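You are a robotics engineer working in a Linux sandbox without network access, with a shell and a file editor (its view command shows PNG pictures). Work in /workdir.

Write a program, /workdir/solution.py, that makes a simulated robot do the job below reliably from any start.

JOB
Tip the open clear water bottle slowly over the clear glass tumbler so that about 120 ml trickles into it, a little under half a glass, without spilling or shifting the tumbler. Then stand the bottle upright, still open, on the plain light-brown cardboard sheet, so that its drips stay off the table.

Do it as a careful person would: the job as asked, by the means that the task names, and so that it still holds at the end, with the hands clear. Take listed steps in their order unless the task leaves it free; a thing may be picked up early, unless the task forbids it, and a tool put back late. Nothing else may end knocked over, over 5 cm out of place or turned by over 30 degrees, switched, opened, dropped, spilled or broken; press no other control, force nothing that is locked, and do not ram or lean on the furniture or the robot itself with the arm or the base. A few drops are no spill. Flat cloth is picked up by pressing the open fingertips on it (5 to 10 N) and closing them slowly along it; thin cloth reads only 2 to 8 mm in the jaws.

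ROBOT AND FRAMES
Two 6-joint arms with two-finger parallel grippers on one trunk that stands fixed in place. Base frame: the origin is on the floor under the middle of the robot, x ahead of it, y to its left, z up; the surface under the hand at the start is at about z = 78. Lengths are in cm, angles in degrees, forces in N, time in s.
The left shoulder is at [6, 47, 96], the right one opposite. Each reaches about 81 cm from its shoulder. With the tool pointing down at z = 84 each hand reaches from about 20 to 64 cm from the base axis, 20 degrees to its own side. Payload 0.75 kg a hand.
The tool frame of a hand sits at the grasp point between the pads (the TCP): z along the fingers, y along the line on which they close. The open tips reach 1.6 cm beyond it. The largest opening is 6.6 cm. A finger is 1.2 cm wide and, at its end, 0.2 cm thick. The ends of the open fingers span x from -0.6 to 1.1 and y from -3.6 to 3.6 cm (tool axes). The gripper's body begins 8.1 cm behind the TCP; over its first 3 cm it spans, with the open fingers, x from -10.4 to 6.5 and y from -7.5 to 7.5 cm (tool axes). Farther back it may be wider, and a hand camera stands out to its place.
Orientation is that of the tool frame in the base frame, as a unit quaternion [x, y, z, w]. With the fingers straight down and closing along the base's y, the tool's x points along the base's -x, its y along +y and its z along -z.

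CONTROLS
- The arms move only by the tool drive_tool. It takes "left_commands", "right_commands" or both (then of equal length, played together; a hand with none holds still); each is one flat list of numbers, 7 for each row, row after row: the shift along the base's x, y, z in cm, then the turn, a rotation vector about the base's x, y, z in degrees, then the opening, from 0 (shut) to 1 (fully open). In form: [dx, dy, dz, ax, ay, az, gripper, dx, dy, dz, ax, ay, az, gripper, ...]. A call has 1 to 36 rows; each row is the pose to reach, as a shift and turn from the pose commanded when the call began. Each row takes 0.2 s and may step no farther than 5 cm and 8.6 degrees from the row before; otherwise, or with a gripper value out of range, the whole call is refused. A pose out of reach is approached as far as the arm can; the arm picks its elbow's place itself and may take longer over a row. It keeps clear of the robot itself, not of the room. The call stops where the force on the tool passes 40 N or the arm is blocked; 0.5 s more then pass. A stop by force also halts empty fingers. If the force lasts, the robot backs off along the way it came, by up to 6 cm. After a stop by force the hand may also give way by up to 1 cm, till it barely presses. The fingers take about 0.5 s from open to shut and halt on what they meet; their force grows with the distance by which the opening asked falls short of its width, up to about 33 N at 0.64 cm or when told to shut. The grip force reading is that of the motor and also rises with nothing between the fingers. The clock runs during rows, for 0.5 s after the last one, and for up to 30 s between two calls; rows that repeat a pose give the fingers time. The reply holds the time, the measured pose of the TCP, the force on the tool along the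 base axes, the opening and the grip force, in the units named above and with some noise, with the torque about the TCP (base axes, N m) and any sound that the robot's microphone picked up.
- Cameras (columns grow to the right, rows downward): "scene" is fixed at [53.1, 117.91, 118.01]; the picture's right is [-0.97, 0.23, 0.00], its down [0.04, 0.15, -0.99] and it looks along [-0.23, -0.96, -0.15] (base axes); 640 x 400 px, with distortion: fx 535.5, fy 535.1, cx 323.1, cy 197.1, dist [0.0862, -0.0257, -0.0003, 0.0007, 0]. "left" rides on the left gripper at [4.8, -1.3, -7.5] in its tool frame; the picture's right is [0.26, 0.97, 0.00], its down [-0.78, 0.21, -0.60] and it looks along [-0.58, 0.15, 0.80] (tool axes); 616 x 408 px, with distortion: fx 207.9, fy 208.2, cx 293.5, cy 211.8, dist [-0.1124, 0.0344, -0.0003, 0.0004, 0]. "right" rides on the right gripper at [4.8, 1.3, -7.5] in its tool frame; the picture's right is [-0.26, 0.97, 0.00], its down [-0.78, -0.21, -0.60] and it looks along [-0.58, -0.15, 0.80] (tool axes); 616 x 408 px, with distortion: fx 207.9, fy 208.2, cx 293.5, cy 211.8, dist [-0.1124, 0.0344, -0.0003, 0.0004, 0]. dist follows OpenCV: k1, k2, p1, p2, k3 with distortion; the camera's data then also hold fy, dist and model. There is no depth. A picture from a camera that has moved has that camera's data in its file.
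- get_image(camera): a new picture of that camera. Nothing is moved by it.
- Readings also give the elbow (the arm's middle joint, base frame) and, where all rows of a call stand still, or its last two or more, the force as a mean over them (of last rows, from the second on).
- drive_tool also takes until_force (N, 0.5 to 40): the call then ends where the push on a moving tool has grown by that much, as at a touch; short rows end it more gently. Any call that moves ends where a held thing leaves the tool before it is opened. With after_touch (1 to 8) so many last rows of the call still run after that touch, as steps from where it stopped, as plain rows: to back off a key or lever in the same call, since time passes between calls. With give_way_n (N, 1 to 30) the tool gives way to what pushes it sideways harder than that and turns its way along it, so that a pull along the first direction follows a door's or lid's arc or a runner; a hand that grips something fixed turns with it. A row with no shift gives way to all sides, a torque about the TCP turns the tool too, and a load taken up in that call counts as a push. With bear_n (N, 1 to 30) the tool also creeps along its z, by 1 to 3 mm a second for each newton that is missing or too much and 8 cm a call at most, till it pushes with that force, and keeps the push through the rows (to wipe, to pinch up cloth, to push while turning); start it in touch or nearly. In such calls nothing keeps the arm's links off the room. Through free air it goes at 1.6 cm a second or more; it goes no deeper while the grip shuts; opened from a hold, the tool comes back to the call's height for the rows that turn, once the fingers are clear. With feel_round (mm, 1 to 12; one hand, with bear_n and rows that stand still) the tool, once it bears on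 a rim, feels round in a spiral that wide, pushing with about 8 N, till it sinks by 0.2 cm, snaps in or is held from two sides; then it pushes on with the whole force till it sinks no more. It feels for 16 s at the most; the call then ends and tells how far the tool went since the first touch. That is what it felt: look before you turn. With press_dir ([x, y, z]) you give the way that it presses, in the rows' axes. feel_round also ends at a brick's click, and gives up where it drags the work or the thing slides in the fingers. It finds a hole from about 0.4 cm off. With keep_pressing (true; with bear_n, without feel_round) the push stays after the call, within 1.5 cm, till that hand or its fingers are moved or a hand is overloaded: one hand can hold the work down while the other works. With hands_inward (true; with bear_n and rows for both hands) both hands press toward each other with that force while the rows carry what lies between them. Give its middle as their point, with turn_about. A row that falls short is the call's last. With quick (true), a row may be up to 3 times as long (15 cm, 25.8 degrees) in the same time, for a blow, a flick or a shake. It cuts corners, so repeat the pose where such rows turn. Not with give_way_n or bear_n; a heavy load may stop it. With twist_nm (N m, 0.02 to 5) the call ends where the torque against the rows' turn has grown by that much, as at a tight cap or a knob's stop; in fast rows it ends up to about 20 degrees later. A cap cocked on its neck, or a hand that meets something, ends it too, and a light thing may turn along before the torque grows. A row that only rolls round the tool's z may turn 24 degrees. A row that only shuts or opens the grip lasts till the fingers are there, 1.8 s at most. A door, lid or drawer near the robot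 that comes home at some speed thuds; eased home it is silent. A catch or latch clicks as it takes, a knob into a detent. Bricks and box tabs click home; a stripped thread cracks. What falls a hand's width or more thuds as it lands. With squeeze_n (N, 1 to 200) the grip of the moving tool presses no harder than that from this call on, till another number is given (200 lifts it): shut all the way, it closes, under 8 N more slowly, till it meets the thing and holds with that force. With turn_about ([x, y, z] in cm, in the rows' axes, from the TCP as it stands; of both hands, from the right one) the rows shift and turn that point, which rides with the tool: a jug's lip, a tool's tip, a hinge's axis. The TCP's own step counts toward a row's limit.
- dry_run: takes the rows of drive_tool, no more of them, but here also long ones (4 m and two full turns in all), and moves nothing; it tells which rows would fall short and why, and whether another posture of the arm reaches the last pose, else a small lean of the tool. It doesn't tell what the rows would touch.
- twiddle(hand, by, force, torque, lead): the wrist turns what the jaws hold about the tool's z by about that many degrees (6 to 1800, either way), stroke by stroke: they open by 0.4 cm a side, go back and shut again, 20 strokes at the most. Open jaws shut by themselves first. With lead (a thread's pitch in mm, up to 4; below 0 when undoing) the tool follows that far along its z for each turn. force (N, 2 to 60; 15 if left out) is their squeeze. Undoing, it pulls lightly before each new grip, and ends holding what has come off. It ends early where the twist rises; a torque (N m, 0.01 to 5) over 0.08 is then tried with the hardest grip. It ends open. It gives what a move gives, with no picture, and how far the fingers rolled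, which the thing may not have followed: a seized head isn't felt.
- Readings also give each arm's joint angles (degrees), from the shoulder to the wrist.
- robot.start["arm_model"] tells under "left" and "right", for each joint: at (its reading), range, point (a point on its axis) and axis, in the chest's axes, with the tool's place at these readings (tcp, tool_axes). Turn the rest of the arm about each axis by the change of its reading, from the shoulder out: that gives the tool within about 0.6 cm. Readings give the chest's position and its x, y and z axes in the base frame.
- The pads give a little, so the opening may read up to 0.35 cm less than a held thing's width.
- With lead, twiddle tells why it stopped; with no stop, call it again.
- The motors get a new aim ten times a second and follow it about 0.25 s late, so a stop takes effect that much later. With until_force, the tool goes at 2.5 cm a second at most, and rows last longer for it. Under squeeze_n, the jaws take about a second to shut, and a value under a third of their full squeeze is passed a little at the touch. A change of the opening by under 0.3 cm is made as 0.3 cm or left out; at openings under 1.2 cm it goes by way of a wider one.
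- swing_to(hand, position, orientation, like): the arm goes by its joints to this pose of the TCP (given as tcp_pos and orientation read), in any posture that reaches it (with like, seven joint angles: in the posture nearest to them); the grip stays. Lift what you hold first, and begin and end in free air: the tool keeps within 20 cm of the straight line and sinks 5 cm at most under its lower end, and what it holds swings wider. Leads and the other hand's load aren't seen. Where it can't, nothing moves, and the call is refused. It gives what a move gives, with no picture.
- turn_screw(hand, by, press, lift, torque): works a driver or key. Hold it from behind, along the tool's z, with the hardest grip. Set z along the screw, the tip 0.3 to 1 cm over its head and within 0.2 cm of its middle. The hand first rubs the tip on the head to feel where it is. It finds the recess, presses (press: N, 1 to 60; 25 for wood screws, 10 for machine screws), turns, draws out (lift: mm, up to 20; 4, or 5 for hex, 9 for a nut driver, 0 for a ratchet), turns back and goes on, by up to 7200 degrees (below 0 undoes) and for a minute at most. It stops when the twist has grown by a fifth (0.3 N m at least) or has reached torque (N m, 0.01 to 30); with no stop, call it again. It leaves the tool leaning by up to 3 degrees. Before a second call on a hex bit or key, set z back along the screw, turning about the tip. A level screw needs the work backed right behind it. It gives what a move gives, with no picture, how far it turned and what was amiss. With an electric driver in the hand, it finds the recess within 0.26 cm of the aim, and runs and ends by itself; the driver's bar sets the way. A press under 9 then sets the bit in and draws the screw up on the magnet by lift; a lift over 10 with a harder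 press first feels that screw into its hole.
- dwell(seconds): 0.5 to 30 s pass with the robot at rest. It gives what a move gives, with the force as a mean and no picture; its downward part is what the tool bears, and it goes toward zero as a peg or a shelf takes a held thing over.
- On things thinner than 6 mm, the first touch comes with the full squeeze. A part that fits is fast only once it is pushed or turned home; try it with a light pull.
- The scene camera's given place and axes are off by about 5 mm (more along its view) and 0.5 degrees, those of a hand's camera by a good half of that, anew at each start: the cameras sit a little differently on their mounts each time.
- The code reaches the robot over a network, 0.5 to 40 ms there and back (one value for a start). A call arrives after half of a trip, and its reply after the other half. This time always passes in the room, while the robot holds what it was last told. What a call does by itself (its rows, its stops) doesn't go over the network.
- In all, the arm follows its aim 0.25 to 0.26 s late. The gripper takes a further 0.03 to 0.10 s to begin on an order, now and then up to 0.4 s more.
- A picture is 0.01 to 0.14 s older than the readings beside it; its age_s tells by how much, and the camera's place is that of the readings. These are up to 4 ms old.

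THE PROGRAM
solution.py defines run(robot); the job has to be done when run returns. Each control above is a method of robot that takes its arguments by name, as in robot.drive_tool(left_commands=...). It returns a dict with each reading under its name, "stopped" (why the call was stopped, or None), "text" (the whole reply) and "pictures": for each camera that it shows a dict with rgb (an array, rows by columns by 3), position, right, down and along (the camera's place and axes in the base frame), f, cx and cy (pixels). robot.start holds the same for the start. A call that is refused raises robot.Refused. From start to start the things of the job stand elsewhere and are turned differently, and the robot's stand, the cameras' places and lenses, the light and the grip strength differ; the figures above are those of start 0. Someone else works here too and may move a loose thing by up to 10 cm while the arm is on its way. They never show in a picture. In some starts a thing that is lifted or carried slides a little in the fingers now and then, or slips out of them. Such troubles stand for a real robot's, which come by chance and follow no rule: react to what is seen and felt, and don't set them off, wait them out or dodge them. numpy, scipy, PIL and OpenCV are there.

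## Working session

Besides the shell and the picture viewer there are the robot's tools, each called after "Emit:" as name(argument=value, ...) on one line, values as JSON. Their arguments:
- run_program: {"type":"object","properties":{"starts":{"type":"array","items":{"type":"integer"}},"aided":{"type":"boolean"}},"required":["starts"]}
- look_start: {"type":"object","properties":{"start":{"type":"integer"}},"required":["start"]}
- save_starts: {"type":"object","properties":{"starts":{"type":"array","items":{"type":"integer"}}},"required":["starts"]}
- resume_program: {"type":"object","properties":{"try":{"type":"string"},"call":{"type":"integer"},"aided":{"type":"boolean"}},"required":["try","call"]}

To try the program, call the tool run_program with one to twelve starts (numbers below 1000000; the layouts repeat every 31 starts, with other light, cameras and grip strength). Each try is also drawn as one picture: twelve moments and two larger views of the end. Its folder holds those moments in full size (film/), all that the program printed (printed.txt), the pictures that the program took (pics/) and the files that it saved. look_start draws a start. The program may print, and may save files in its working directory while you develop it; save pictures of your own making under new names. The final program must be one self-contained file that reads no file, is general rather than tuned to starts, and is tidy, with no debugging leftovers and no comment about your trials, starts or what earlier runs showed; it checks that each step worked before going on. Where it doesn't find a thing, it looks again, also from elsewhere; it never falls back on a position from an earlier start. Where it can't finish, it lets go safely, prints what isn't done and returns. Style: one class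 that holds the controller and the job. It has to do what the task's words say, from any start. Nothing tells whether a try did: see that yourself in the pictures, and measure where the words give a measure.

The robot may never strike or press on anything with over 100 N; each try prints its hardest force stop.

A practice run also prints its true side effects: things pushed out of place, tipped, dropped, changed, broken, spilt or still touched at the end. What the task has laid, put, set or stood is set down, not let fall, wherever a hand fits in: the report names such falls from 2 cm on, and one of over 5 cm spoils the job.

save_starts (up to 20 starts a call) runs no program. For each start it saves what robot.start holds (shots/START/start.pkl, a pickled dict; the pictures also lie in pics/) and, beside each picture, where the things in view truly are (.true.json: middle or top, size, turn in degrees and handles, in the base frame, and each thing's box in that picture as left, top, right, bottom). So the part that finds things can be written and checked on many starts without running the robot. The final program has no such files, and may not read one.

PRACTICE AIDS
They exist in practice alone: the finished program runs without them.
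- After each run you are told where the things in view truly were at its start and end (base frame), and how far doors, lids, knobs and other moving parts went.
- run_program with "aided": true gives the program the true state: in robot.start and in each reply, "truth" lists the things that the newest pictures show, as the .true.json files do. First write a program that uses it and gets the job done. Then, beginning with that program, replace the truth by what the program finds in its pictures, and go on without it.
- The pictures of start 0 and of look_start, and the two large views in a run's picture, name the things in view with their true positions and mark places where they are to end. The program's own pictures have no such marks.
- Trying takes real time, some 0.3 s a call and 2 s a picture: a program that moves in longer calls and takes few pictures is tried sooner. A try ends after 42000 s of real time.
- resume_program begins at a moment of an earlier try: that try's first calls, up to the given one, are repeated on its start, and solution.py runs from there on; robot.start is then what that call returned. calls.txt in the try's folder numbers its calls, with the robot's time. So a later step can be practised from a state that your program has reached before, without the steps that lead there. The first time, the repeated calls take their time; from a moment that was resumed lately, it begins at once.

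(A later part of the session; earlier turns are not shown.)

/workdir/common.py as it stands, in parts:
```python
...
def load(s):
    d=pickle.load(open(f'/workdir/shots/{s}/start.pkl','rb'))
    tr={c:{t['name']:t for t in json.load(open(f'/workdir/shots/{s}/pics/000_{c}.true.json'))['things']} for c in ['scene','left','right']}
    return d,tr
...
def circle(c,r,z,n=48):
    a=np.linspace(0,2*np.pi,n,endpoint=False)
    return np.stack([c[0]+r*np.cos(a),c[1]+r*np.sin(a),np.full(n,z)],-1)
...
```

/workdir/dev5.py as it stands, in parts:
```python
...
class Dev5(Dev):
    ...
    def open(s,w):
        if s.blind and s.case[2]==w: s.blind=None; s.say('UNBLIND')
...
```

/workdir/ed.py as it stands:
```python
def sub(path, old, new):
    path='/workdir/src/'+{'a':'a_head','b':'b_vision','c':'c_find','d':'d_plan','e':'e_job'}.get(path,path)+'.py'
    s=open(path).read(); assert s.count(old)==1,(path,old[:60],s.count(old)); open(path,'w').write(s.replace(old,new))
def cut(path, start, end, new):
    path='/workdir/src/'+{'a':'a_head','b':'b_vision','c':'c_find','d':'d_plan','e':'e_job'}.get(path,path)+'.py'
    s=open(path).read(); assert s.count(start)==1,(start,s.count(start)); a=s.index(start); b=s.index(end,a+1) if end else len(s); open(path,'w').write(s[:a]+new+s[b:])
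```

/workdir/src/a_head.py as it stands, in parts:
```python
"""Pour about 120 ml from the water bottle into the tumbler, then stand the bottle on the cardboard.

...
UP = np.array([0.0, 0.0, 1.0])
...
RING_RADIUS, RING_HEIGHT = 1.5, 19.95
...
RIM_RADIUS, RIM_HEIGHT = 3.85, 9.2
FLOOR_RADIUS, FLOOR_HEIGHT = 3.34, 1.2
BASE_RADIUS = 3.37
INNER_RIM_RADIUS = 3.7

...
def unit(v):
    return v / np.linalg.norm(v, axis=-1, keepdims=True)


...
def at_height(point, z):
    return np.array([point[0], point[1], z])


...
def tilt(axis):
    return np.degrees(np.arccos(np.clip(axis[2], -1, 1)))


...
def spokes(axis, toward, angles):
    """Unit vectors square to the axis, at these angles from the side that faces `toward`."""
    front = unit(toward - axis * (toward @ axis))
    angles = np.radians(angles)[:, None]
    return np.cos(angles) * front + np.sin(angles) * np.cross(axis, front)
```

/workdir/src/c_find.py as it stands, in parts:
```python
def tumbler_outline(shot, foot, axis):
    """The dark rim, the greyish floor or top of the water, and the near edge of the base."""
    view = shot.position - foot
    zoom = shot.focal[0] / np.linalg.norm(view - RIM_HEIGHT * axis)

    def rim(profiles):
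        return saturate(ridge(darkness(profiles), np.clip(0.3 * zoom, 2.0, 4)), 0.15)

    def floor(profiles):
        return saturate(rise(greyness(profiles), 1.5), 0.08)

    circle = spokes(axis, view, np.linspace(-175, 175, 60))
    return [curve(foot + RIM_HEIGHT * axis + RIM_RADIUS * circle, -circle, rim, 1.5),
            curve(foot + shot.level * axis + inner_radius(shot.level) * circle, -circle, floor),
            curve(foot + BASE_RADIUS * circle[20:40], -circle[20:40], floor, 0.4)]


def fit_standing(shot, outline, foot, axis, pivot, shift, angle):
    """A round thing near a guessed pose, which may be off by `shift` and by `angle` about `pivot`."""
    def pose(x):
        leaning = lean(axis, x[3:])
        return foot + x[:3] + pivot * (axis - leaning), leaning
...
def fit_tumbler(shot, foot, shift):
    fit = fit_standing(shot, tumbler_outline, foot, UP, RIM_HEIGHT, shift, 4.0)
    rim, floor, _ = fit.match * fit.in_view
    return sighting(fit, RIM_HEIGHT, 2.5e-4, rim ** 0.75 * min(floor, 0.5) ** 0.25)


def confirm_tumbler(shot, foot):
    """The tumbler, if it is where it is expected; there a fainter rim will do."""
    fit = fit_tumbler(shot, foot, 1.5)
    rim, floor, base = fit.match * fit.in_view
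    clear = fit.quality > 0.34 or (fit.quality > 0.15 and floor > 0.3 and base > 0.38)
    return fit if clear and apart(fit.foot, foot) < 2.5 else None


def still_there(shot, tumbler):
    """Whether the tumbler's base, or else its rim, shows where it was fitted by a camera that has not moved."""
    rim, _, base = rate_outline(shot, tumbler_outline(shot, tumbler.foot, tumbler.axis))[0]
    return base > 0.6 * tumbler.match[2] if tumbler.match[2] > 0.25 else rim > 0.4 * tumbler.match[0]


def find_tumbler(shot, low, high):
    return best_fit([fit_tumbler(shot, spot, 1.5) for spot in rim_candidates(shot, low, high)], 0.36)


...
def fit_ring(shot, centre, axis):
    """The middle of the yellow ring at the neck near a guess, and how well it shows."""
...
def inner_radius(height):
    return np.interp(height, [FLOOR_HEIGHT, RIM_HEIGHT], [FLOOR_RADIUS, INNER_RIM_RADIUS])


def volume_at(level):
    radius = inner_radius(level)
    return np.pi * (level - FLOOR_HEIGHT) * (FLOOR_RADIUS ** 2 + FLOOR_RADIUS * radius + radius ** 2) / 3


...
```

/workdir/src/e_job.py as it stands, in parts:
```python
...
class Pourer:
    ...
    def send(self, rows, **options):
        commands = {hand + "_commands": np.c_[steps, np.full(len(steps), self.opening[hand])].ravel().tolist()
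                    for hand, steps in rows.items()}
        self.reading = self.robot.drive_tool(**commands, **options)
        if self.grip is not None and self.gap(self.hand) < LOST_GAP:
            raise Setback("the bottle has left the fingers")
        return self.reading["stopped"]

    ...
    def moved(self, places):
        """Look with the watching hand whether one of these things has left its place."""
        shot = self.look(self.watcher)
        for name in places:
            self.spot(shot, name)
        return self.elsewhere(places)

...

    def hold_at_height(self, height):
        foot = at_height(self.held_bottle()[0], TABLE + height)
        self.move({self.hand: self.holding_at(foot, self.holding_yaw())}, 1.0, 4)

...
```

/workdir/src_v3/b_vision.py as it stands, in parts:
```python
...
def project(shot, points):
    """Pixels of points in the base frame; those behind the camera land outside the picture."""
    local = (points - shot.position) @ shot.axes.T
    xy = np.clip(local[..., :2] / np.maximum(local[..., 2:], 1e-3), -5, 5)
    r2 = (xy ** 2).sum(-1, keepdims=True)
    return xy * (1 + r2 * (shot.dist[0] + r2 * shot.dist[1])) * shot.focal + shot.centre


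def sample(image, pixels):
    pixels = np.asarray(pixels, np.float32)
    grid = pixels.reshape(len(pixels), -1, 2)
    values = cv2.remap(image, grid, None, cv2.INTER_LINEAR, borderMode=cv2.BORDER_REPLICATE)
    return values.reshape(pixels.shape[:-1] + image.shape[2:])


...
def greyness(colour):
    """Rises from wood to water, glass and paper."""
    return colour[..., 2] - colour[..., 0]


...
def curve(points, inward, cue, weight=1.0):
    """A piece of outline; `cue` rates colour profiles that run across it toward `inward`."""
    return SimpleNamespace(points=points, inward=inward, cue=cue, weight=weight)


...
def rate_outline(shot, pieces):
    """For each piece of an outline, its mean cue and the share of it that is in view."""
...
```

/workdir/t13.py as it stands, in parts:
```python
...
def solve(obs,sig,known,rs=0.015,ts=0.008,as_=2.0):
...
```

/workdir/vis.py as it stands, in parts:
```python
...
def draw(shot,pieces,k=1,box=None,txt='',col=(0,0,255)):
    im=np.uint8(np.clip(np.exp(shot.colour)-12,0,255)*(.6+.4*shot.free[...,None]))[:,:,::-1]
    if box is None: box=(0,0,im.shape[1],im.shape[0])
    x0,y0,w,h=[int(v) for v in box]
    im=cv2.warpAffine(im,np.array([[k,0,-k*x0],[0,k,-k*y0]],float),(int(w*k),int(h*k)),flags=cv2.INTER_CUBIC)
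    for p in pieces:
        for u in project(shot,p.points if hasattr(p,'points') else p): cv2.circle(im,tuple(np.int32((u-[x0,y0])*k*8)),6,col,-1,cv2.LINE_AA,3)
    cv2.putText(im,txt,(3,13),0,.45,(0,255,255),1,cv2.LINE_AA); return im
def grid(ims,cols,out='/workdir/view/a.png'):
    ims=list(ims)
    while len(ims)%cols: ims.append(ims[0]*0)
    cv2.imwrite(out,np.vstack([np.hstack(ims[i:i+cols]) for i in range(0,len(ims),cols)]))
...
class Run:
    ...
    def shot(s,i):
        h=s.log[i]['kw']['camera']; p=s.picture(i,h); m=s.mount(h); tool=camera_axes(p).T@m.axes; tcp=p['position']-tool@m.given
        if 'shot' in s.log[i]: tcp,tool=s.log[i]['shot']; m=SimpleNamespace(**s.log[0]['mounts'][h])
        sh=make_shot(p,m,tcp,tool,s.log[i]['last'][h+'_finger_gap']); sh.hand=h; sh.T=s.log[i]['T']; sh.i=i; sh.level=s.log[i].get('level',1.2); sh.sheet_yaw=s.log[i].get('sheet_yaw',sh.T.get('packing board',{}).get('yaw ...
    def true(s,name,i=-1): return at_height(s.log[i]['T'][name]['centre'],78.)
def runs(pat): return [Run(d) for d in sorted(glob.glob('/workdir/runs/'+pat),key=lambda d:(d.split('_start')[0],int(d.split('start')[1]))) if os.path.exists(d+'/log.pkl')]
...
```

View /workdir/view/a.png

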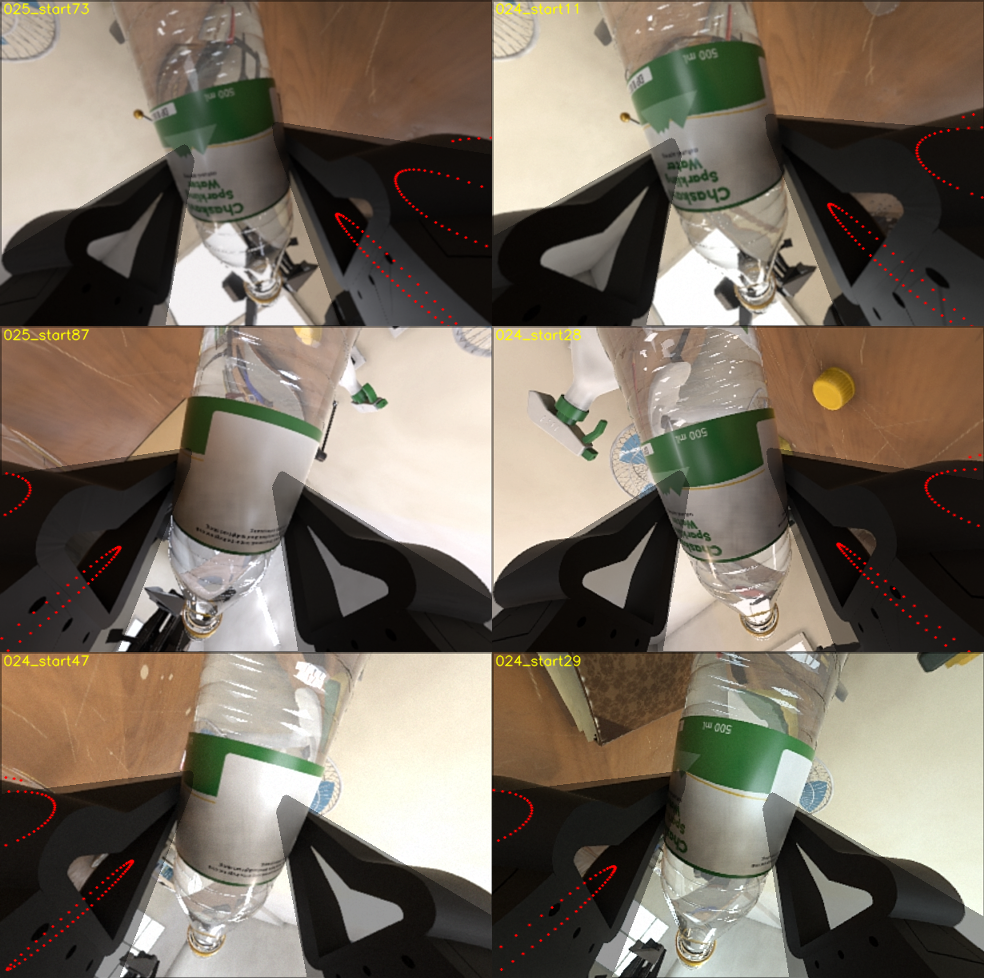

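```bash
cd /workdir; cat > t57.py <<'E'
from vis import *
import sys
def seek_ring(sh,c,ax):
    ray=unit(c-sh.position); fits=[fit_ring(sh,c+2*s,ax) for s in np.vstack([np.zeros(3),spokes(ray,UP,np.arange(0,360,60))])]
    return max(fits,key=lambda f:f[1])
for r in sum([runs(p+'*') for p in sys.argv[1:]],[]):
    ids=[i for i,c in r.pics if 'trickle' in r.log[i]['where']]
    if not ids: continue
    i=ids[-2]; k=max(j for j in range(i+1) if 'scene' in r.log[j]); tf,ta=r.log[k]['scene']; sh=r.shot(k); ray=unit(at_height(tf-sh.position,0)); B=np.stack([ray,np.cross(UP,ray),UP])
    def err(i):
        d=r.log[i]; ft,ax=d['held']; T=d['T']; return B@(np.array(T['water bottle']['centre'])-ft-10.65*ax)
    te=B@(at_height(r.log[k]['T']['tumbler']['centre'],87.2)-tf-9.2*ta)
    j=max(j for j,c in r.pics if j<k and 'moved' in r.log[j]['where'] and 'carry' in r.log[j]['where'])
    A=np.zeros((3,3)); b=np.zeros(3); ms=[]; rs=[]
    for q in (j,k):
        s=r.shot(q); ft,ax=r.log[q]['held']; e=ft+RING_HEIGHT*ax; c,m=seek_ring(s,e,ax); u=unit(c-s.position); P=np.eye(3)-np.outer(u,u); f=confirm_tumbler(s,tf)
        rel=(f.point-tf-9.2*ta) if f and q==j else 0
        A+=P; b+=P@(c-e-rel); ms.append(m); rs.append(u)
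    o=B@np.linalg.solve(A+np.eye(3)*.03,b)
    print(r.name[1:].replace('start',''),'upright',np.round(err(k)-te,1),'tipped',np.round(err(i)-te,1),'tumb',np.round(te,1),'tri',np.round(o,1),np.round(ms,2),round(np.degrees(np.arccos(rs[0]@rs[1]))))
E
python3 t57.py 024 025 020
```

```text
24_11 upright [ 1.8  0.7 -0.5] tipped [ 1.9  0.8 -0.5] tumb [-2.1 -0.6  0.3] tri [0.6 0.3 0.3] [0.31 0.32] 45
24_26 upright [ 0.3  0.5 -0.3] tipped [ 0.3  0.5 -0.3] tumb [-0.1  1.   0.2] tri [-0.1  0.  -0.1] [0.23 0.33] 26
24_27 upright [-0.  -0.3  0.1] tipped [ 0.1 -0.3  0.1] tumb [-0.  -0.1  0. ] tri [0.4 0.1 0.2] [0.21 0.22] 39
24_28 upright [-0.1 -0.6 -0.2] tipped [ 0.2 -0.7 -0.2] tumb [0.  0.2 0.1] tri [-2.3  0.5 -0.6] [0.02 0.27] 40
24_29 upright [ 0.4  0.3 -0.4] tipped [ 0.6  0.3 -0.4] tumb [ 0.1 -0.4  0.1] tri [ 0.3 -0.  -0.3] [0.24 0.33] 28
24_30 upright [ 0.2  0.7 -0.1] tipped [ 0.3  0.6 -0.1] tumb [-0.1 -0.6 -0.1] tri [ 1.   0.3 -0.3] [0.24 0.23] 29
24_33 upright [-0.8 -0.3  0.2] tipped [-0.8 -0.4  0. ] tumb [ 0.2  0.7 -0.2] tri [-0.7 -0.4  0.2] [0.27 0.  ] 43
24_35 upright [-0.1  0.1  0.3] tipped [0.1 0.1 0.2] tumb [ 0.4 -0.  -0.2] tri [0.9 0.1 0.2] [0.27 0.22] 33
24_47 upright [-1.   0.2  0.4] tipped [-0.9  0.2  0.4] tumb [ 1.6 -0.5 -0.4] tri [-0.1 -0.1 -0.4] [0.34 0.19] 19
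24_50 upright [-0.5  0.4  0. ] tipped [-0.2  0.3 -0. ] tumb [ 0.2  0.4 -0.1] tri [-0.5  0.  -0.1] [0.45 0.27] 21
24_55 upright [ 0.2 -0.2 -0.2] tipped [ 0.4 -0.3 -0.3] tumb [-0.7  0.3  0.1] tri [-1.6  0.2 -0.4] [0.05 0.26] 41
24_56 upright [-0.3  0.2  0.1] tipped [-0.1  0.2 -0. ] tumb [-0.  -0.3 -0.1] tri [0.  0.  0.2] [0.29 0.22] 48
25_65 upright [-0.4  0.3 -0.1] tipped [-0.3  0.3 -0.1] tumb [ 0.7 -0.3  0. ] tri [-0.   0.2 -0.1] [0.32 0.27] 52
25_73 upright [ 2.   0.6 -0.9] tipped [ 2.2  0.7 -0.8] tumb [-2.5 -0.8  0.5] tri [-0.  -0.1  0.5] [0.35 0.31] 47
25_77 upright [0.  0.1 0. ] tipped [0.2 0.1 0. ] tumb [ 0.5 -0.6 -0. ] tri [-0.   0.3 -0. ] [0.32 0.  ] 38
25_81 upright [-0.4  0.3  0.1] tipped [-0.3  0.2  0. ] tumb [ 0.2  0.4 -0.2] tri [-0.2  0.3  0.1] [0.47 0.25] 20
25_82 upright [ 0.2 -0.3 -0.1] tipped [ 0.4 -0.4 -0. ] tumb [ 0.  -0.2 -0. ] tri [ 0.5 -0.4 -0.2] [0.31 0.33] 47
25_84 upright [-0.8  0.1 -0.1] tipped [-0.5  0.1 -0. ] tumb [-0.2  0.3 -0. ] tri [-0.4 -0.1 -0.1] [0.32 0.31] 48
25_87 upright [-2.7  0.8 -0.1] tipped [-2.4  0.8 -0.1] tumb [ 0.5 -0.8 -0.1] tri [-2.   0.8 -0.2] [0.27 0.25] 50
20_0 upright [ 0.1 -0.2 -0. ] tipped [ 0.3 -0.3  0.1] tumb [-0.4  0.7 -0.1] tri [-0.4 -0.1 -0.2] [0.33 0.24] 24
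20_3 upright [-0.1  0.3 -0.1] tipped [ 0.   0.2 -0.2] tumb [ 0.6 -0.4  0.1] tri [ 0.4  0.3 -0.2] [0.33 0.3 ] 48
20_4 upright [-0.6  0.5  0.3] tipped [-0.3  0.6  0.1] tumb [ 0.7 -0.4 -0.2] tri [ 0.5  0.3 -0.1] [0.22 0.17] 32
20_11 upright [-0.3  0.1 -0.2] tipped [-0.2  0.1 -0.3] tumb [ 0.1  0.2 -0.2] tri [ 0.2 -0.4 -0.1] [0.32 0.28] 65
20_15 upright [-0.1  0.1  0.1] tipped [ 0.2  0.1 -0.1] tumb [ 0.6 -0.4 -0.1] tri [0.1 0.2 0. ] [0.38 0.  ] 41
20_19 upright [-0.5  0.3  0.2] tipped [-0.1  0.3 -0. ] tumb [ 0.1  0.3 -0.1] tri [-0.3 -0.   0.1] [0.47 0.26] 20
20_20 upright [-0.1 -0.2 -0.1] tipped [ 0.1 -0.2 -0.1] tumb [-0.1 -0.2  0. ] tri [ 0.3 -0.3 -0.1] [0.3  0.29] 47
20_21 upright [-0.7  0.2  0.3] tipped [-0.4  0.2  0.1] tumb [-0.2 -0.3 -0. ] tri [0.  0.3 0.1] [0.29 0.25] 35
20_22 upright [-0.2 -0.1 -0.1] tipped [ 0.4  0.4 -0.3] tumb [-0.2  0.8  0.1] tri [ 0.2 -0.2 -0.1] [0.27 0.25] 49
20_24 upright [-0.3  0.2  0.1] tipped [-0.2  0.2 -0.1] tumb [0.3 0.6 0. ] tri [-0.   0.2  0.1] [0.23 0.19] 35
20_25 upright [ 0.1 -0.1  0. ] tipped [ 0.3 -0.1 -0. ] tumb [-0.1 -0.5 -0. ] tri [ 0.8 -0.1  0. ] [0.29 0.28] 57
```

```bash
cd /workdir; cat > t58.py <<'E'
from vis import *
import sys
ims=[]
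for a in sys.argv[1:]:
    r=Run(a); k=max(j for j in range(len(r.log)) if 'scene' in r.log[j]); tf,ta=r.log[k]['scene']; sh=r.shot(k)
    t=r.true('tumbler',k); print(a,k,'fit',tf-t,ta,'kalman',r.log[k]['state'][16:18]-t[:2],'before',r.log[k-2].get('state',r.log[k-1].get('state',np.zeros(20)))[16:18]-t[:2],'cam',sh.position-t,rate_outline(sh,tumbler_outline(sh,tf,ta))[0])
    u=project(sh,tf+5*UP); ims.append(draw(sh,[],2.2,(u[0]-75,u[1]-75,150,150),txt=a)); ims.append(draw(sh,tumbler_outline(sh,tf,ta),2.2,(u[0]-75,u[1]-75,150,150),txt=a))
grid(ims[::2]+ims[1::2],len(ims)//2)
E
python3 t58.py 024_start11 025_start73 024_start47
```

```text
024_start11 173 fit [ 0.05 -2.31 -0.28] [0.05 0.02 1.  ] kalman [ 0.45 -1.89] before [-0.24 -0.04] cam [ 1.04 19.92 16.51] [0.3  0.36 0.72]
025_start73 209 fit [ 0.4  -2.3  -0.54] [ 0.04 -0.03  1.  ] kalman [ 0.5  -1.54] before [-25.8 -19.9] cam [ 1.15 20.07 16.18] [0.18 0.45 0.71]
024_start47 89 fit [-0.9  -1.08  0.45] [-0.05  0.02  1.  ] kalman [-1.11 -0.56] before [-53.8 -17.7] cam [-16.51 -21.83  17.91] [0.24 0.47 0.47]
```

View /workdir/view/a.png

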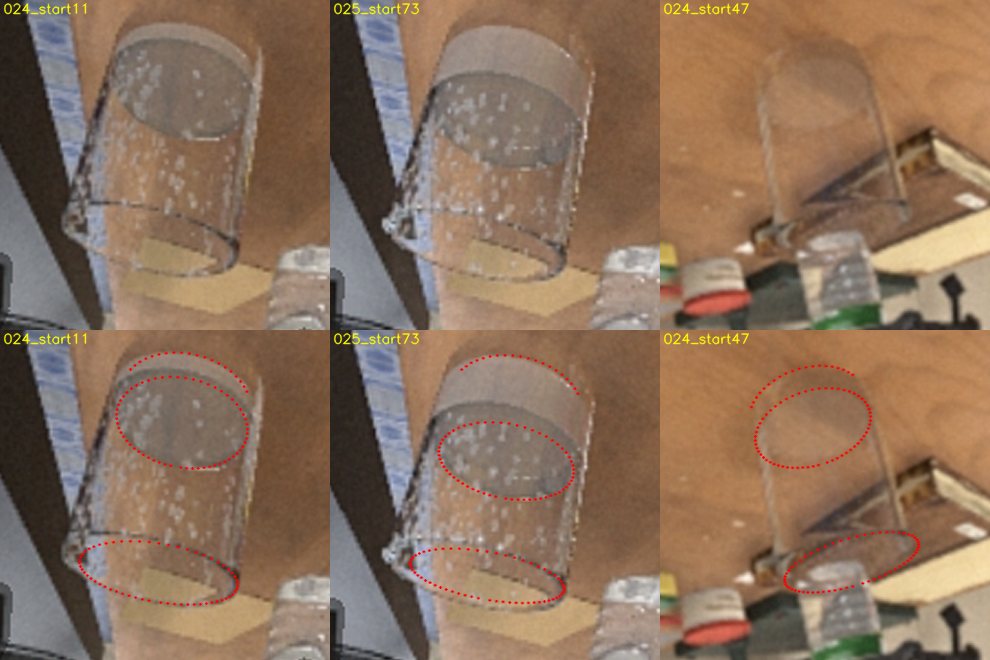

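```bash
cd /workdir; cat t44.py; grep -n "trickle\|come_alongside\|aim " runs/024_start11/say.txt runs/025_start73/say.txt | cut -c1-200; ls runs/025_start73 runs/025_start73/film; grep "tilt.*wet" runs/025_start73/say.txt | sed -n '14,60p' | awk '{print $1,$4,$9,$10,$12}' | tr '\n' ';'
```

```text
from vis import *
import sys
r=Run(sys.argv[1]); ims=[]
for i in map(int,sys.argv[2:]):
    i=max(k for k,h in r.pics if k<=i)
    sc=[d['scene'] for d in r.log[:i+2] if 'scene' in d][-1]
    sh=r.shot(i); f=fit_tumbler(sh,at_height(r.log[i]['state'][16:18],78),1.5); o=tumbler_outline(sh,*sc); m=rate_outline(sh,o)[0]; c=project(sh,sc[0]+7*UP)
    print(i,sh.position,'fit',f.foot,f.match,round(f.quality,2))
    ims.append(draw(sh,o[2:],1.8,(c[0]-90,c[1]-90,180,180),f'{i} {m}'))
grid(ims,4)
runs/024_start11/say.txt:15:[70 71.3] come_alongside  -> ok right gap 5.59 grip [-0.  -0.1  0.2] [ 0. -1. -0.] mid [37.1 13.8 93.9] tilt 0.9 match [0.37 0.33 0.05]
runs/024_start11/say.txt:17:[77 79.5] aim  -> True right gap 5.59 grip [-0.  -0.1  0.2] [ 0. -1. -0.] mid [35.9 13.8 91.2] tilt 60.3
runs/024_start11/say.txt:45:[136 106.6] trickle  -> False right gap 5.59 grip [-0.  -0.1  0.2] [ 0. -1. -0.] mid [35.7 13.7 90.2] tilt 60.5 level 1.95 vol 28
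runs/024_start11/say.txt:52:[155 131.8] come_alongside  -> None right gap 5.55 grip [ 0.4 -0.2  0.4] [ 0. -4. -0.] mid [36.4 12.9 94.4] tilt 1.5
runs/024_start11/say.txt:58:[164 142.8] come_alongside  -> None right gap 5.55 grip [ 0.4 -0.2  0.4] [ 0. -4. -0.] mid [36.4 12.9 94.8] tilt 1.8
runs/024_start11/say.txt:62:[173 149.7] come_alongside  -> ok right gap 5.55 grip [ 0.4 -0.1  0.4] [ 0. -4. -0.] mid [36.4 13.3 94.2] tilt 0.7 match [0.3  0.36 0.72]
runs/024_start11/say.txt:65:[185 161.4] aim  -> True right gap 5.59 grip [ 0.6 -0.1  0.5] [-0. -6.  0.] mid [36.1 12.1 90. ] tilt 60.0
runs/024_start11/say.txt:107:[270 199.1] trickle  -> True right gap 5.59 grip [ 0.6 -0.1  0.5] [-0. -6.  0.] mid [36.1 12.1 89.9] tilt 61.3 level 4.25 vol 116
runs/025_start73/say.txt:21:[82 88.1] come_alongside  -> ok right gap 5.61 grip [-0.1 -0.1  0.2] [-0. -3.  0.] mid [37.6 13.9 93.2] tilt 0.7 match [0.41 0.33 0.07]
runs/025_start73/say.txt:24:[93 98.5] aim  -> True right gap 5.64 grip [ 0.2 -0.1  0.3] [-0. -4.  0.] mid [36.  14.4 91.4] tilt 60.1
runs/025_start73/say.txt:62:[172 132.9] trickle  -> False right gap 5.64 grip [ 0.2 -0.1  0.3] [-0. -4.  0.] mid [35.9 14.5 91. ] tilt 60.9 level 3.25 vol 77
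runs/025_start73/say.txt:69:[191 157.5] come_alongside  -> None right gap 5.61 grip [ 0.2 -0.1  0.3] [-0. -4.  1.] mid [36.5 13.1 93.7] tilt 1.2
runs/025_start73/say.txt:75:[200 168.5] come_alongside  -> None right gap 5.61 grip [ 0.2 -0.1  0.3] [-0. -4.  1.] mid [36.5 13.1 94.1] tilt 1.5
runs/025_start73/say.txt:79:[209 175.5] come_alongside  -> ok right gap 5.61 grip [ 0.2 -0.1  0.3] [-0. -4.  1.] mid [36.4 13.4 94.1] tilt 0.8 match [0.18 0.45 0.71]
runs/025_start73/say.txt:81:[216 183.7] aim  -> True right gap 5.64 grip [ 0.2 -0.1  0.3] [-0. -4.  1.] mid [36.5 11.3 90. ] tilt 60.5
runs/025_start73/say.txt:110:[275 210.2] trickle  -> True right gap 5.63 grip [ 0.2 -0.1  0.3] [-0. -4.  1.] mid [36.6 10.9 89.9] tilt 61.0 level 4.20 vol 114
runs/025_start73:
calls.txt
film
film.png
log.pkl
pics
printed.txt
say.txt
solution.py

runs/025_start73/film:
00_0s.png
01_21s.png
02_43s.png
03_62s.png
04_79s.png
05_95s.png
06_113s.png
07_133s.png
08_158s.png
09_188s.png
10_224s.png
11_259s.png
[120 75.6 1.20 False 0;[122 76.1 1.20 False 0;[124 76.5 1.20 False 0;[126 77.0 1.20 False 0;[128 77.7 1.20 False 0;[130 77.7 1.20 False 0;[132 78.2 1.20 False 0;[134 78.6 1.20 False 0;[136 78.6 1.20 False 0;[138 78.9 1.20 False 0;[140 79.4 1.20 False 0;[142 79.9 1.80 True 22;[144 79.8 1.80 True 22;[146 79.8 2.00 True 29;[148 79.8 2.00 False 29;[150 80.3 2.25 True 39;[152 80.9 2.15 True 35;[154 80.9 2.35 True 43;[156 81.3 2.35 True 43;[158 81.3 2.45 True 46;[160 81.8 2.55 True 50;[162 82.6 2.60 True 52;[164 82.5 2.95 True 65;[166 82.9 3.15 True 73;[217 60.5 3.25 True 77;[219 61.5 3.25 False 77;[221 63.0 3.25 False 77;[223 64.6 3.25 False 77;[225 66.0 3.25 False 77;[227 67.1 3.25 False 77;[229 68.6 3.25 False 77;[231 70.2 3.25 False 77;[233 71.7 3.25 False 77;[235 73.3 3.25 False 77;[237 74.1 3.25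 False 77;[239 75.6 3.25 False 77;[241 77.0 3.25 False 77;[243 78.6 3.25 False 77;[245 79.8 3.25 False 77;[247 80.9 3.25 False 77;[249 81.2 3.25 False 77;[251 81.7 3.25 False 77;[253 82.1 3.25 False 77;[255 82.6 3.25 False 77;[257 83.3 3.60 True 90;[259 83.8 3.75 True 96;[261 83.9 3.90 True 102;
```

```bash
cd /workdir; cat > t59.py <<'E'
# collect scene pictures
from vis import *
S=[]
for r in runs('018*')+runs('019*')+runs('020*')+runs('024*')+runs('025*'):
    for i,h in r.pics:
        d=r.log[i]
        if 'come_alongside' in d['where'][:4] and 'glimpse' not in d['where'] and 'carry' not in d['where'] and 'spot' not in d['where'] and h!=d['hand'] and r.log[i-1]['call']=='drive_tool' and r.log[i-1]['where'][3:5]!=['move','hold_at_height']:
            sh=r.shot(i); sh.name=f'{r.name[1:]}:{i}'.replace('start',''); sh.guess=at_height(d['state'][16:18],78); sh.true=r.true('tumbler',i); S.append(sh)
print(len(S),r.log[i]['T']['tumbler']); pickle.dump(S,open('/tmp/scenes.pkl','wb'))
E
python3 t59.py; cat > t60.py <<'E'
from vis import *
S=pickle.load(open('/tmp/scenes.pkl','rb')); P=[];E=[]
for sh in S:
    f=fit_tumbler(sh,sh.guess,1.5); u=unit(f.point-sh.position); e=(f.point-sh.true-9.2*UP)@u; g=(sh.guess-sh.true)@u; E.append((sh.name,round(e,1),round(g,1),round(sh.level,1)))
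    if abs(e)<.5 and sh.level<1.3:
        view=sh.position-f.foot; dist=np.linalg.norm(view-f.axis*(view@f.axis)); fl=np.degrees(np.arccos(3.6/dist)); hs=np.linspace(1.5,8,20)[:,None]
        for sp in spokes(f.axis,view,[-fl,fl]):
            rr=np.interp(hs,[0,9.2],[3.37,3.85]); off=np.linspace(-.8,.8,17)
            pts=f.foot+hs[:,None]*f.axis+(rr[:,None]+off[:,None])*sp
            c=sample(sh.colour,project(sh,pts)); c=c-c[:,-1:]; P.append(np.stack([c.mean(-1),greyness(c)],-1))
P=np.array(P); print(len(P)); 
for k in (0,1):
    for a,b in((0,7),(7,14),(14,20)): print(np.round(100*np.median(P[:,a:b,:,k],axis=(0,1))).astype(int))
print([(n,float(e),float(g),float(l)) for n,e,g,l in E if abs(e)>.7]); print(np.std([e[1] for e in E]),np.mean([e[1] for e in E]),np.std([e[2] for e in E]))
E
python3 t60.py
```

```text
76 {'name': 'tumbler', 'centre': [27.8, 14.5, 82.6], 'size': [8.0, 7.8, 9.2], 'yaw': -54.0, 'tilt': 0, 'foot_top_z': [78.0, 87.2]}
104
[ 3  4  3  4  5  5  2  0 -1 -2 -1 -1  0  0  0  0  0]
[1 2 2 4 4 2 1 1 1 0 0 0 0 0 0 0 0]
[ 2  2  2  3  3  2  0 -1  0  0  1  1  1  0  0  0  0]
[15 16 16 16 17 16 14 12  9  5  2  1  0  0  0  0  0]
[10 11 12 14 15 16 14 13 10  7  4  2  1  0  0  0  0]
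[10 10 11 12 14 15 15 14 11  7  4  2  1  0  0  0  0]
[('18_16:90', -0.9, -0.7, 1.2), ('18_16:93', -0.8, -0.8, 1.2), ('19_9:152', -1.5, -0.2, 1.2), ('19_14:60', -1.2, -0.5, 1.2), ('19_17:71', -1.5, -0.6, 1.2), ('20_0:57', 0.8, -0.2, 1.2), ('24_11:172', 1.9, 0.0, 1.2), ('24_47:86', -1.8, -0.9, 1.2), ('24_47:89', -1.6, -1.1, 1.2), ('24_55:60', 0.9, 0.2, 1.2), ('25_73:206', 1.5, 0.1, 3.2), ('25_73:209', 2.6, 1.4, 3.2), ('25_77:46', -1.4, -1.1, 1.2), ('25_84:56', 7.6, 6.2, 1.2)]
1.1106416752255979 -0.044736842105263165 0.817955528459461
```

```bash
cd /workdir; cat > /tmp/e.py <<'E'
import sys; sys.path.insert(0,'/workdir')
from ed import *
sub('c','''    """The dark rim, the greyish floor or top of the water, and the near edge of the base."""''','''    """The dark rim, the greyish floor or top of the water, the near edge of the base and the two sides."""''')
sub('c','''    circle = spokes(axis, view, np.linspace(-175, 175, 60))
    return [curve(foot + RIM_HEIGHT * axis + RIM_RADIUS * circle, -circle, rim, 1.5),
            curve(foot + shot.level * axis + inner_radius(shot.level) * circle, -circle, floor),
            curve(foot + BASE_RADIUS * circle[20:40], -circle[20:40], floor, 0.4)]
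''','''    circle = spokes(axis, view, np.linspace(-175, 175, 60))
    pieces = [curve(foot + RIM_HEIGHT * axis + RIM_RADIUS * circle, -circle, rim, 1.5),
              curve(foot + shot.level * axis + inner_radius(shot.level) * circle, -circle, floor),
              curve(foot + BASE_RADIUS * circle[20:40], -circle[20:40], floor, 0.4)]
    above = view @ axis
    flank = np.degrees(np.arccos(min(outer_radius(above) / np.linalg.norm(view - above * axis), 0.9)))
    heights = np.linspace(1.0, RIM_HEIGHT - 1.0, 20)[:, None]
    return pieces + [curve(foot + heights * axis + outer_radius(heights) * spoke, -spoke, floor, SW)
                     for spoke in spokes(axis, view, [-flank, flank])]
''')
sub('c','''def volume_at(level):''','''def outer_radius(height):
    return WALL_RADIUS + WALL_FLARE * height


def volume_at(level):''')
sub('a','''BASE_RADIUS = 3.37
''','''BASE_RADIUS, WALL_RADIUS, WALL_FLARE = 3.37, 3.45, 0.057
SW = 0.5
''')
sub('c','''    rim, floor, _ = fit.match * fit.in_view''','''    rim, floor, *_ = fit.match * fit.in_view''')
sub('c','''    rim, floor, base = fit.match * fit.in_view''','''    _, floor, base, *_ = fit.match * fit.in_view''')
cut('c','def still_there(','def find_tumbler','''def still_there(shot, tumbler):
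    """Whether the tumbler's outline shows where it was fitted by a camera that has not moved."""
    match = rate_outline(shot, tumbler_outline(shot, tumbler.foot, tumbler.axis))[0]
    return match.sum() > 0.58 * tumbler.match.sum()


''')
E
python3 /tmp/e.py; cat > t61.py <<'E'
from vis import *
import vis
S=[s for s in pickle.load(open('/tmp/scenes.pkl','rb')) if s.name!='25_84:56']
for sw,wr in((0.001,3.45),(.3,3.45),(.6,3.45),(1,3.45),(.6,3.37),(.6,3.53)):
    vis.SW=sw; vis.WALL_RADIUS=wr; E=[]
    for sh in S:
        f=fit_tumbler(sh,sh.guess,1.5); u=unit(f.point-sh.position); E.append(((f.point-sh.true-9.2*UP)@u,f.match[3:].mean(),tilt(f.axis),f.quality))
    E=np.array(E); print(sw,wr,E.mean(0),E.std(0),[(s.name,float(round(e[0],1))) for s,e in zip(S,E) if abs(e[0]-E[:,0].mean())>1])
E
python3 t61.py
```

```text
0.001 3.45 [-0.16  0.56  1.49  0.32] [0.7  0.1  1.22 0.06] [('19_9:152', -1.4), ('19_9:155', -1.6), ('19_14:60', -1.2), ('19_17:71', -1.5), ('24_11:172', 1.9), ('24_47:86', -1.8), ('24_47:89', -1.6), ('24_55:60', 0.9), ('25_73:206', 1.5), ('25_73:209', 2.6), ('25_77:46', -1.4)]
0.3 3.45 [-0.17  0.59  1.39  0.32] [0.57 0.09 1.12 0.07] [('19_9:152', -1.4), ('19_9:155', -1.4), ('19_14:60', -1.2), ('24_47:86', -1.6), ('24_47:89', -1.5), ('24_55:60', 0.9), ('25_73:206', 1.5), ('25_73:209', 1.8), ('25_77:46', -1.3)]
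0.6 3.45 [-0.17  0.6   1.35  0.31] [0.6  0.08 1.01 0.07] [('19_9:152', -1.4), ('19_14:60', -1.2), ('24_47:86', -1.5), ('24_47:89', -1.3), ('24_55:60', 0.9), ('25_73:206', 1.7), ('25_73:209', 1.8), ('25_77:46', -2.3)]
1 3.45 [-0.15  0.6   1.36  0.31] [0.64 0.08 1.08 0.07] [('19_9:152', -1.4), ('19_14:60', -1.2), ('24_47:86', -1.5), ('24_47:89', -1.3), ('24_55:60', 0.9), ('25_73:206', 1.8), ('25_73:209', 1.7), ('25_77:46', -3.2)]
0.6 3.37 [-0.29  0.6   1.43  0.31] [0.63 0.07 1.   0.07] [('19_9:152', -1.4), ('19_9:155', -1.6), ('19_17:71', -1.4), ('24_47:86', -1.7), ('24_47:89', -1.5), ('24_55:60', 0.8), ('25_73:206', 1.7), ('25_73:209', 1.7), ('25_77:46', -2.2)]
0.6 3.53 [-0.03  0.58  1.31  0.31] [0.57 0.08 1.07 0.07] [('19_9:152', -1.3), ('24_47:89', -1.3), ('24_55:60', 1.0), ('25_73:206', 1.8), ('25_73:209', 1.9), ('25_77:46', -2.3)]
```

```bash
cd /workdir; sed -i 's/3.37, 3.45, 0.057/3.37, 3.5, 0.057/' src/a_head.py; cat > t62.py <<'E'
from vis import *
import sys
S={s.name:s for s in pickle.load(open('/tmp/scenes.pkl','rb'))}; ims=[]
for a in sys.argv[1:]:
    sh=S[a]; f=fit_tumbler(sh,sh.guess,1.5); u=project(sh,f.foot+5*UP); w=1500/np.linalg.norm(f.point-sh.position)*2.2; k=245/w; box=(u[0]-w/2,u[1]-w/2,w,w)
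    print(a,f.point-sh.true-9.2*UP,f.match,round(tilt(f.axis),1))
    ims+=[cv2.resize(draw(sh,o,k,box,txt=a),(245,245)) for o in ([],tumbler_outline(sh,f.foot,f.axis))]
grid(ims,4)
E
python3 t62.py 25_73:206 25_73:209 25_77:46 19_9:152 24_47:86 24_55:60
```

```text
25_73:206 [ 0.64 -1.8  -0.11] [0.26 0.31 0.72 0.58 0.59] 3.8
25_73:209 [ 0.72 -1.87 -0.06] [0.29 0.34 0.72 0.56 0.57] 4.1
25_77:46 [-2.96 -5.85  0.27] [0.07 0.11 0.14 0.42 0.09] 1.9
19_9:152 [-0.66 -1.02  0.5 ] [0.23 0.48 0.52 0.65 0.7 ] 3.0
24_47:86 [-1.2  -0.77  0.72] [0.16 0.46 0.49 0.65 0.66] 0.4
24_55:60 [-0.12 -1.1  -0.11] [0.29 0.51 0.42 0.63 0.61] 0.6
```

View /workdir/view/a.png

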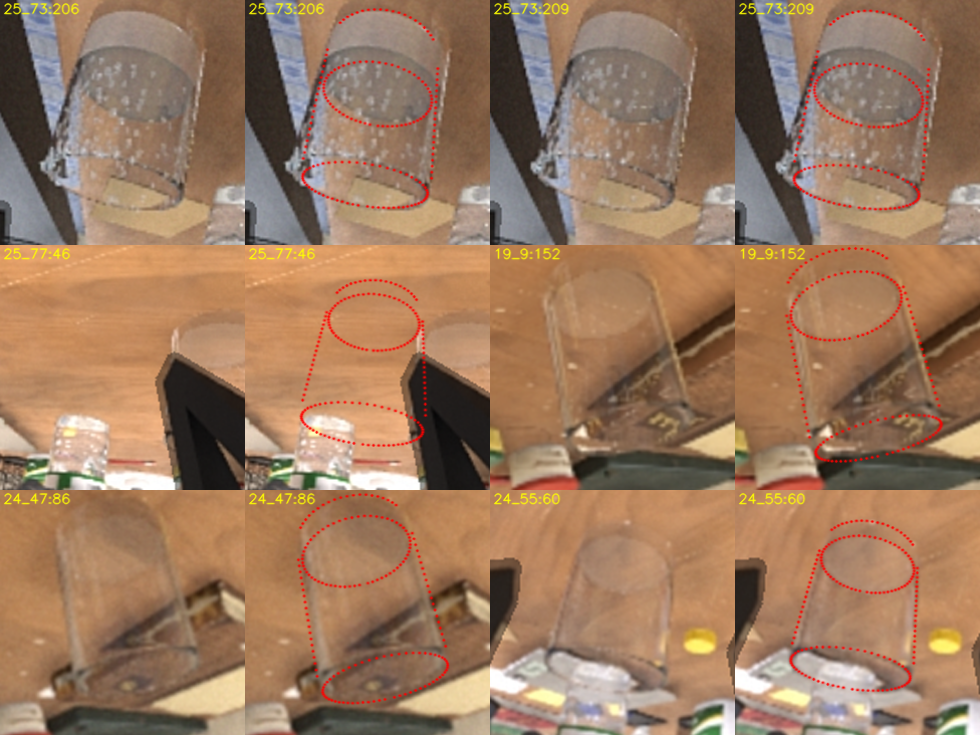

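```bash
cd /workdir; cat > /tmp/e.py <<'E'
import sys; sys.path.insert(0,'/workdir')
from ed import *
sub('c','''    """The dark rim, the greyish floor or top of the water, the near edge of the base and the two sides."""''','''    """The dark rim, the greyish floor or top of the water, the near edge of the base and the two sides.
    Over water the base pales, and the water's lower edge stands in for it."""''')
sub('c','''    pieces = [curve(foot + RIM_HEIGHT''','''    base = foot + FLOOR_HEIGHT * axis * (shot.level > FLOOR_HEIGHT + 0.3)
    pieces = [curve(foot + RIM_HEIGHT''')
sub('c','''curve(foot + BASE_RADIUS * circle[20:40]''','''curve(base + BASE_RADIUS * circle[20:40]''')
E
python3 /tmp/e.py; cat > t63.py <<'E'
from vis import *
ims=[];E=[]
for r in runs('024*')+runs('025*'):
    ids=[i for i,c in r.pics if 'trickle' in r.log[i]['where']]
    if not ids: continue
    i=ids[-1]; k=max(j for j in range(i+1) if 'scene' in r.log[j]); tf,ta=r.log[k]['scene']; sh=r.shot(i); s0=r.shot(k); sh.level=r.log[i+1].get('level',4.3); 
    f0=fit_tumbler(s0,tf,1.5); f=fit_tumbler(sh,tf,1.5); u=unit(f.point-sh.position)
    print(r.name[1:],np.round([(f.point-f0.point)@u,(f.foot-f0.foot)@u,(f.foot-f0.foot)[2]],1),f.match,round(f.quality,2),round(f0.quality,2))
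    c=project(sh,tf+5*UP); w=3300/np.linalg.norm(f.point-sh.position); ims.append(cv2.resize(draw(sh,tumbler_outline(sh,f.foot,f.axis),196/w,(c[0]-w/2,c[1]-w/2,w,w),txt=r.name[1:]),(196,196)))
grid(ims,5)
E
python3 t63.py; cat > t61.py <<'E'
from vis import *
import vis
S=[s for s in pickle.load(open('/tmp/scenes.pkl','rb')) if s.name not in('25_84:56','25_77:46')]
first=[s for a,s in zip([None]+S,S) if a is None or a.name.split(':')[0]!=s.name.split(':')[0] or s.i-a.i>4]
print(len(first),'guess',np.std([(s.guess-s.true)@unit(s.true+9*UP-s.position) for s in first]))
for sp in(1.5,.8,.4):
    E=[]
    for sh in first:
        f=fit_tumbler(sh,sh.guess,sp); u=unit(f.point-sh.position); E.append(((f.point-sh.true-9.2*UP)@u,f.match[3:].mean(),tilt(f.axis),f.quality))
    E=np.array(E); print(sp,E.mean(0),E.std(0),[(s.name,float(round(e[0],1)),float(round(e[3],2))) for s,e in zip(first,E) if abs(e[0]-E[:,0].mean())>.8])
E
python3 t61.py
```

```text
24_start11 [-2.6 -2.5  1.1] [0.11 0.43 0.6  0.76 0.46] 0.15 0.32
24_start26 [-0.1 -0.1  0. ] [0.22 0.6  0.73 0.63 0.72] 0.27 0.38
24_start27 [ 0. -0. -0.] [0.11 0.54 0.75 0.76 0.76] 0.16 0.25
24_start28 [ 0.2  0.2 -0.1] [0.17 0.49 0.76 0.79 0.75] 0.22 0.36
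24_start29 [-0.1 -0.1  0. ] [0.18 0.59 0.75 0.64 0.65] 0.23 0.37
24_start30 [-0.2 -0.5  0.3] [0.22 0.56 0.71 0.7  0.76] 0.27 0.35
24_start33 [-0.   0.3 -0.1] [0.11 0.51 0.75 0.69 0.76] 0.17 0.33
24_start35 [-0.4 -0.8  0.5] [0.13 0.59 0.72 0.72 0.75] 0.19 0.22
24_start47 [ 0.3  0.1 -0.1] [0.2  0.47 0.74 0.73 0.73] 0.25 0.26
24_start50 [-0.  -0.1  0. ] [0.14 0.58 0.74 0.71 0.71] 0.19 0.36
24_start55 [-0.1  0.1  0. ] [0.15 0.55 0.75 0.78 0.74] 0.21 0.33
24_start56 [ 0.2  0.1 -0.1] [0.13 0.55 0.75 0.68 0.75] 0.18 0.33
25_start65 [-0.3  0.3 -0. ] [0.11 0.53 0.75 0.74 0.73] 0.16 0.41
25_start73 [-0.3  0.2 -0.1] [0.14 0.5  0.73 0.75 0.46] 0.19 0.28
25_start77 [-0.2 -0.1  0.2] [0.14 0.48 0.78 0.75 0.76] 0.19 0.43
25_start81 [-0.5 -0.5  0.3] [0.11 0.61 0.71 0.69 0.72] 0.16 0.33
25_start82 [ 0.1 -0.  -0. ] [0.16 0.5  0.78 0.71 0.77] 0.21 0.38
25_start84 [-0.2  0.1 -0. ] [0.16 0.53 0.75 0.68 0.75] 0.21 0.41
25_start87 [ 0.   0.2 -0. ] [0.13 0.56 0.72 0.65 0.74] 0.18 0.33
60 guess 0.28067142628772246
1.5 [-0.09  0.59  1.26  0.32] [0.44 0.07 1.   0.06] [('19_9:152', -1.3, 0.28), ('19_14:60', -1.1, 0.36), ('20_0:57', 0.9, 0.31), ('24_47:86', -1.5, 0.21), ('24_55:60', 0.9, 0.33)]
0.8 [-0.11  0.59  1.26  0.32] [0.38 0.07 0.96 0.07] [('19_9:152', -1.2, 0.28), ('19_14:60', -1.0, 0.36), ('24_55:60', 0.9, 0.33)]
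0.4 [-0.14  0.59  1.37  0.31] [0.3  0.08 1.24 0.07] [('19_14:60', -0.9, 0.35)]
```

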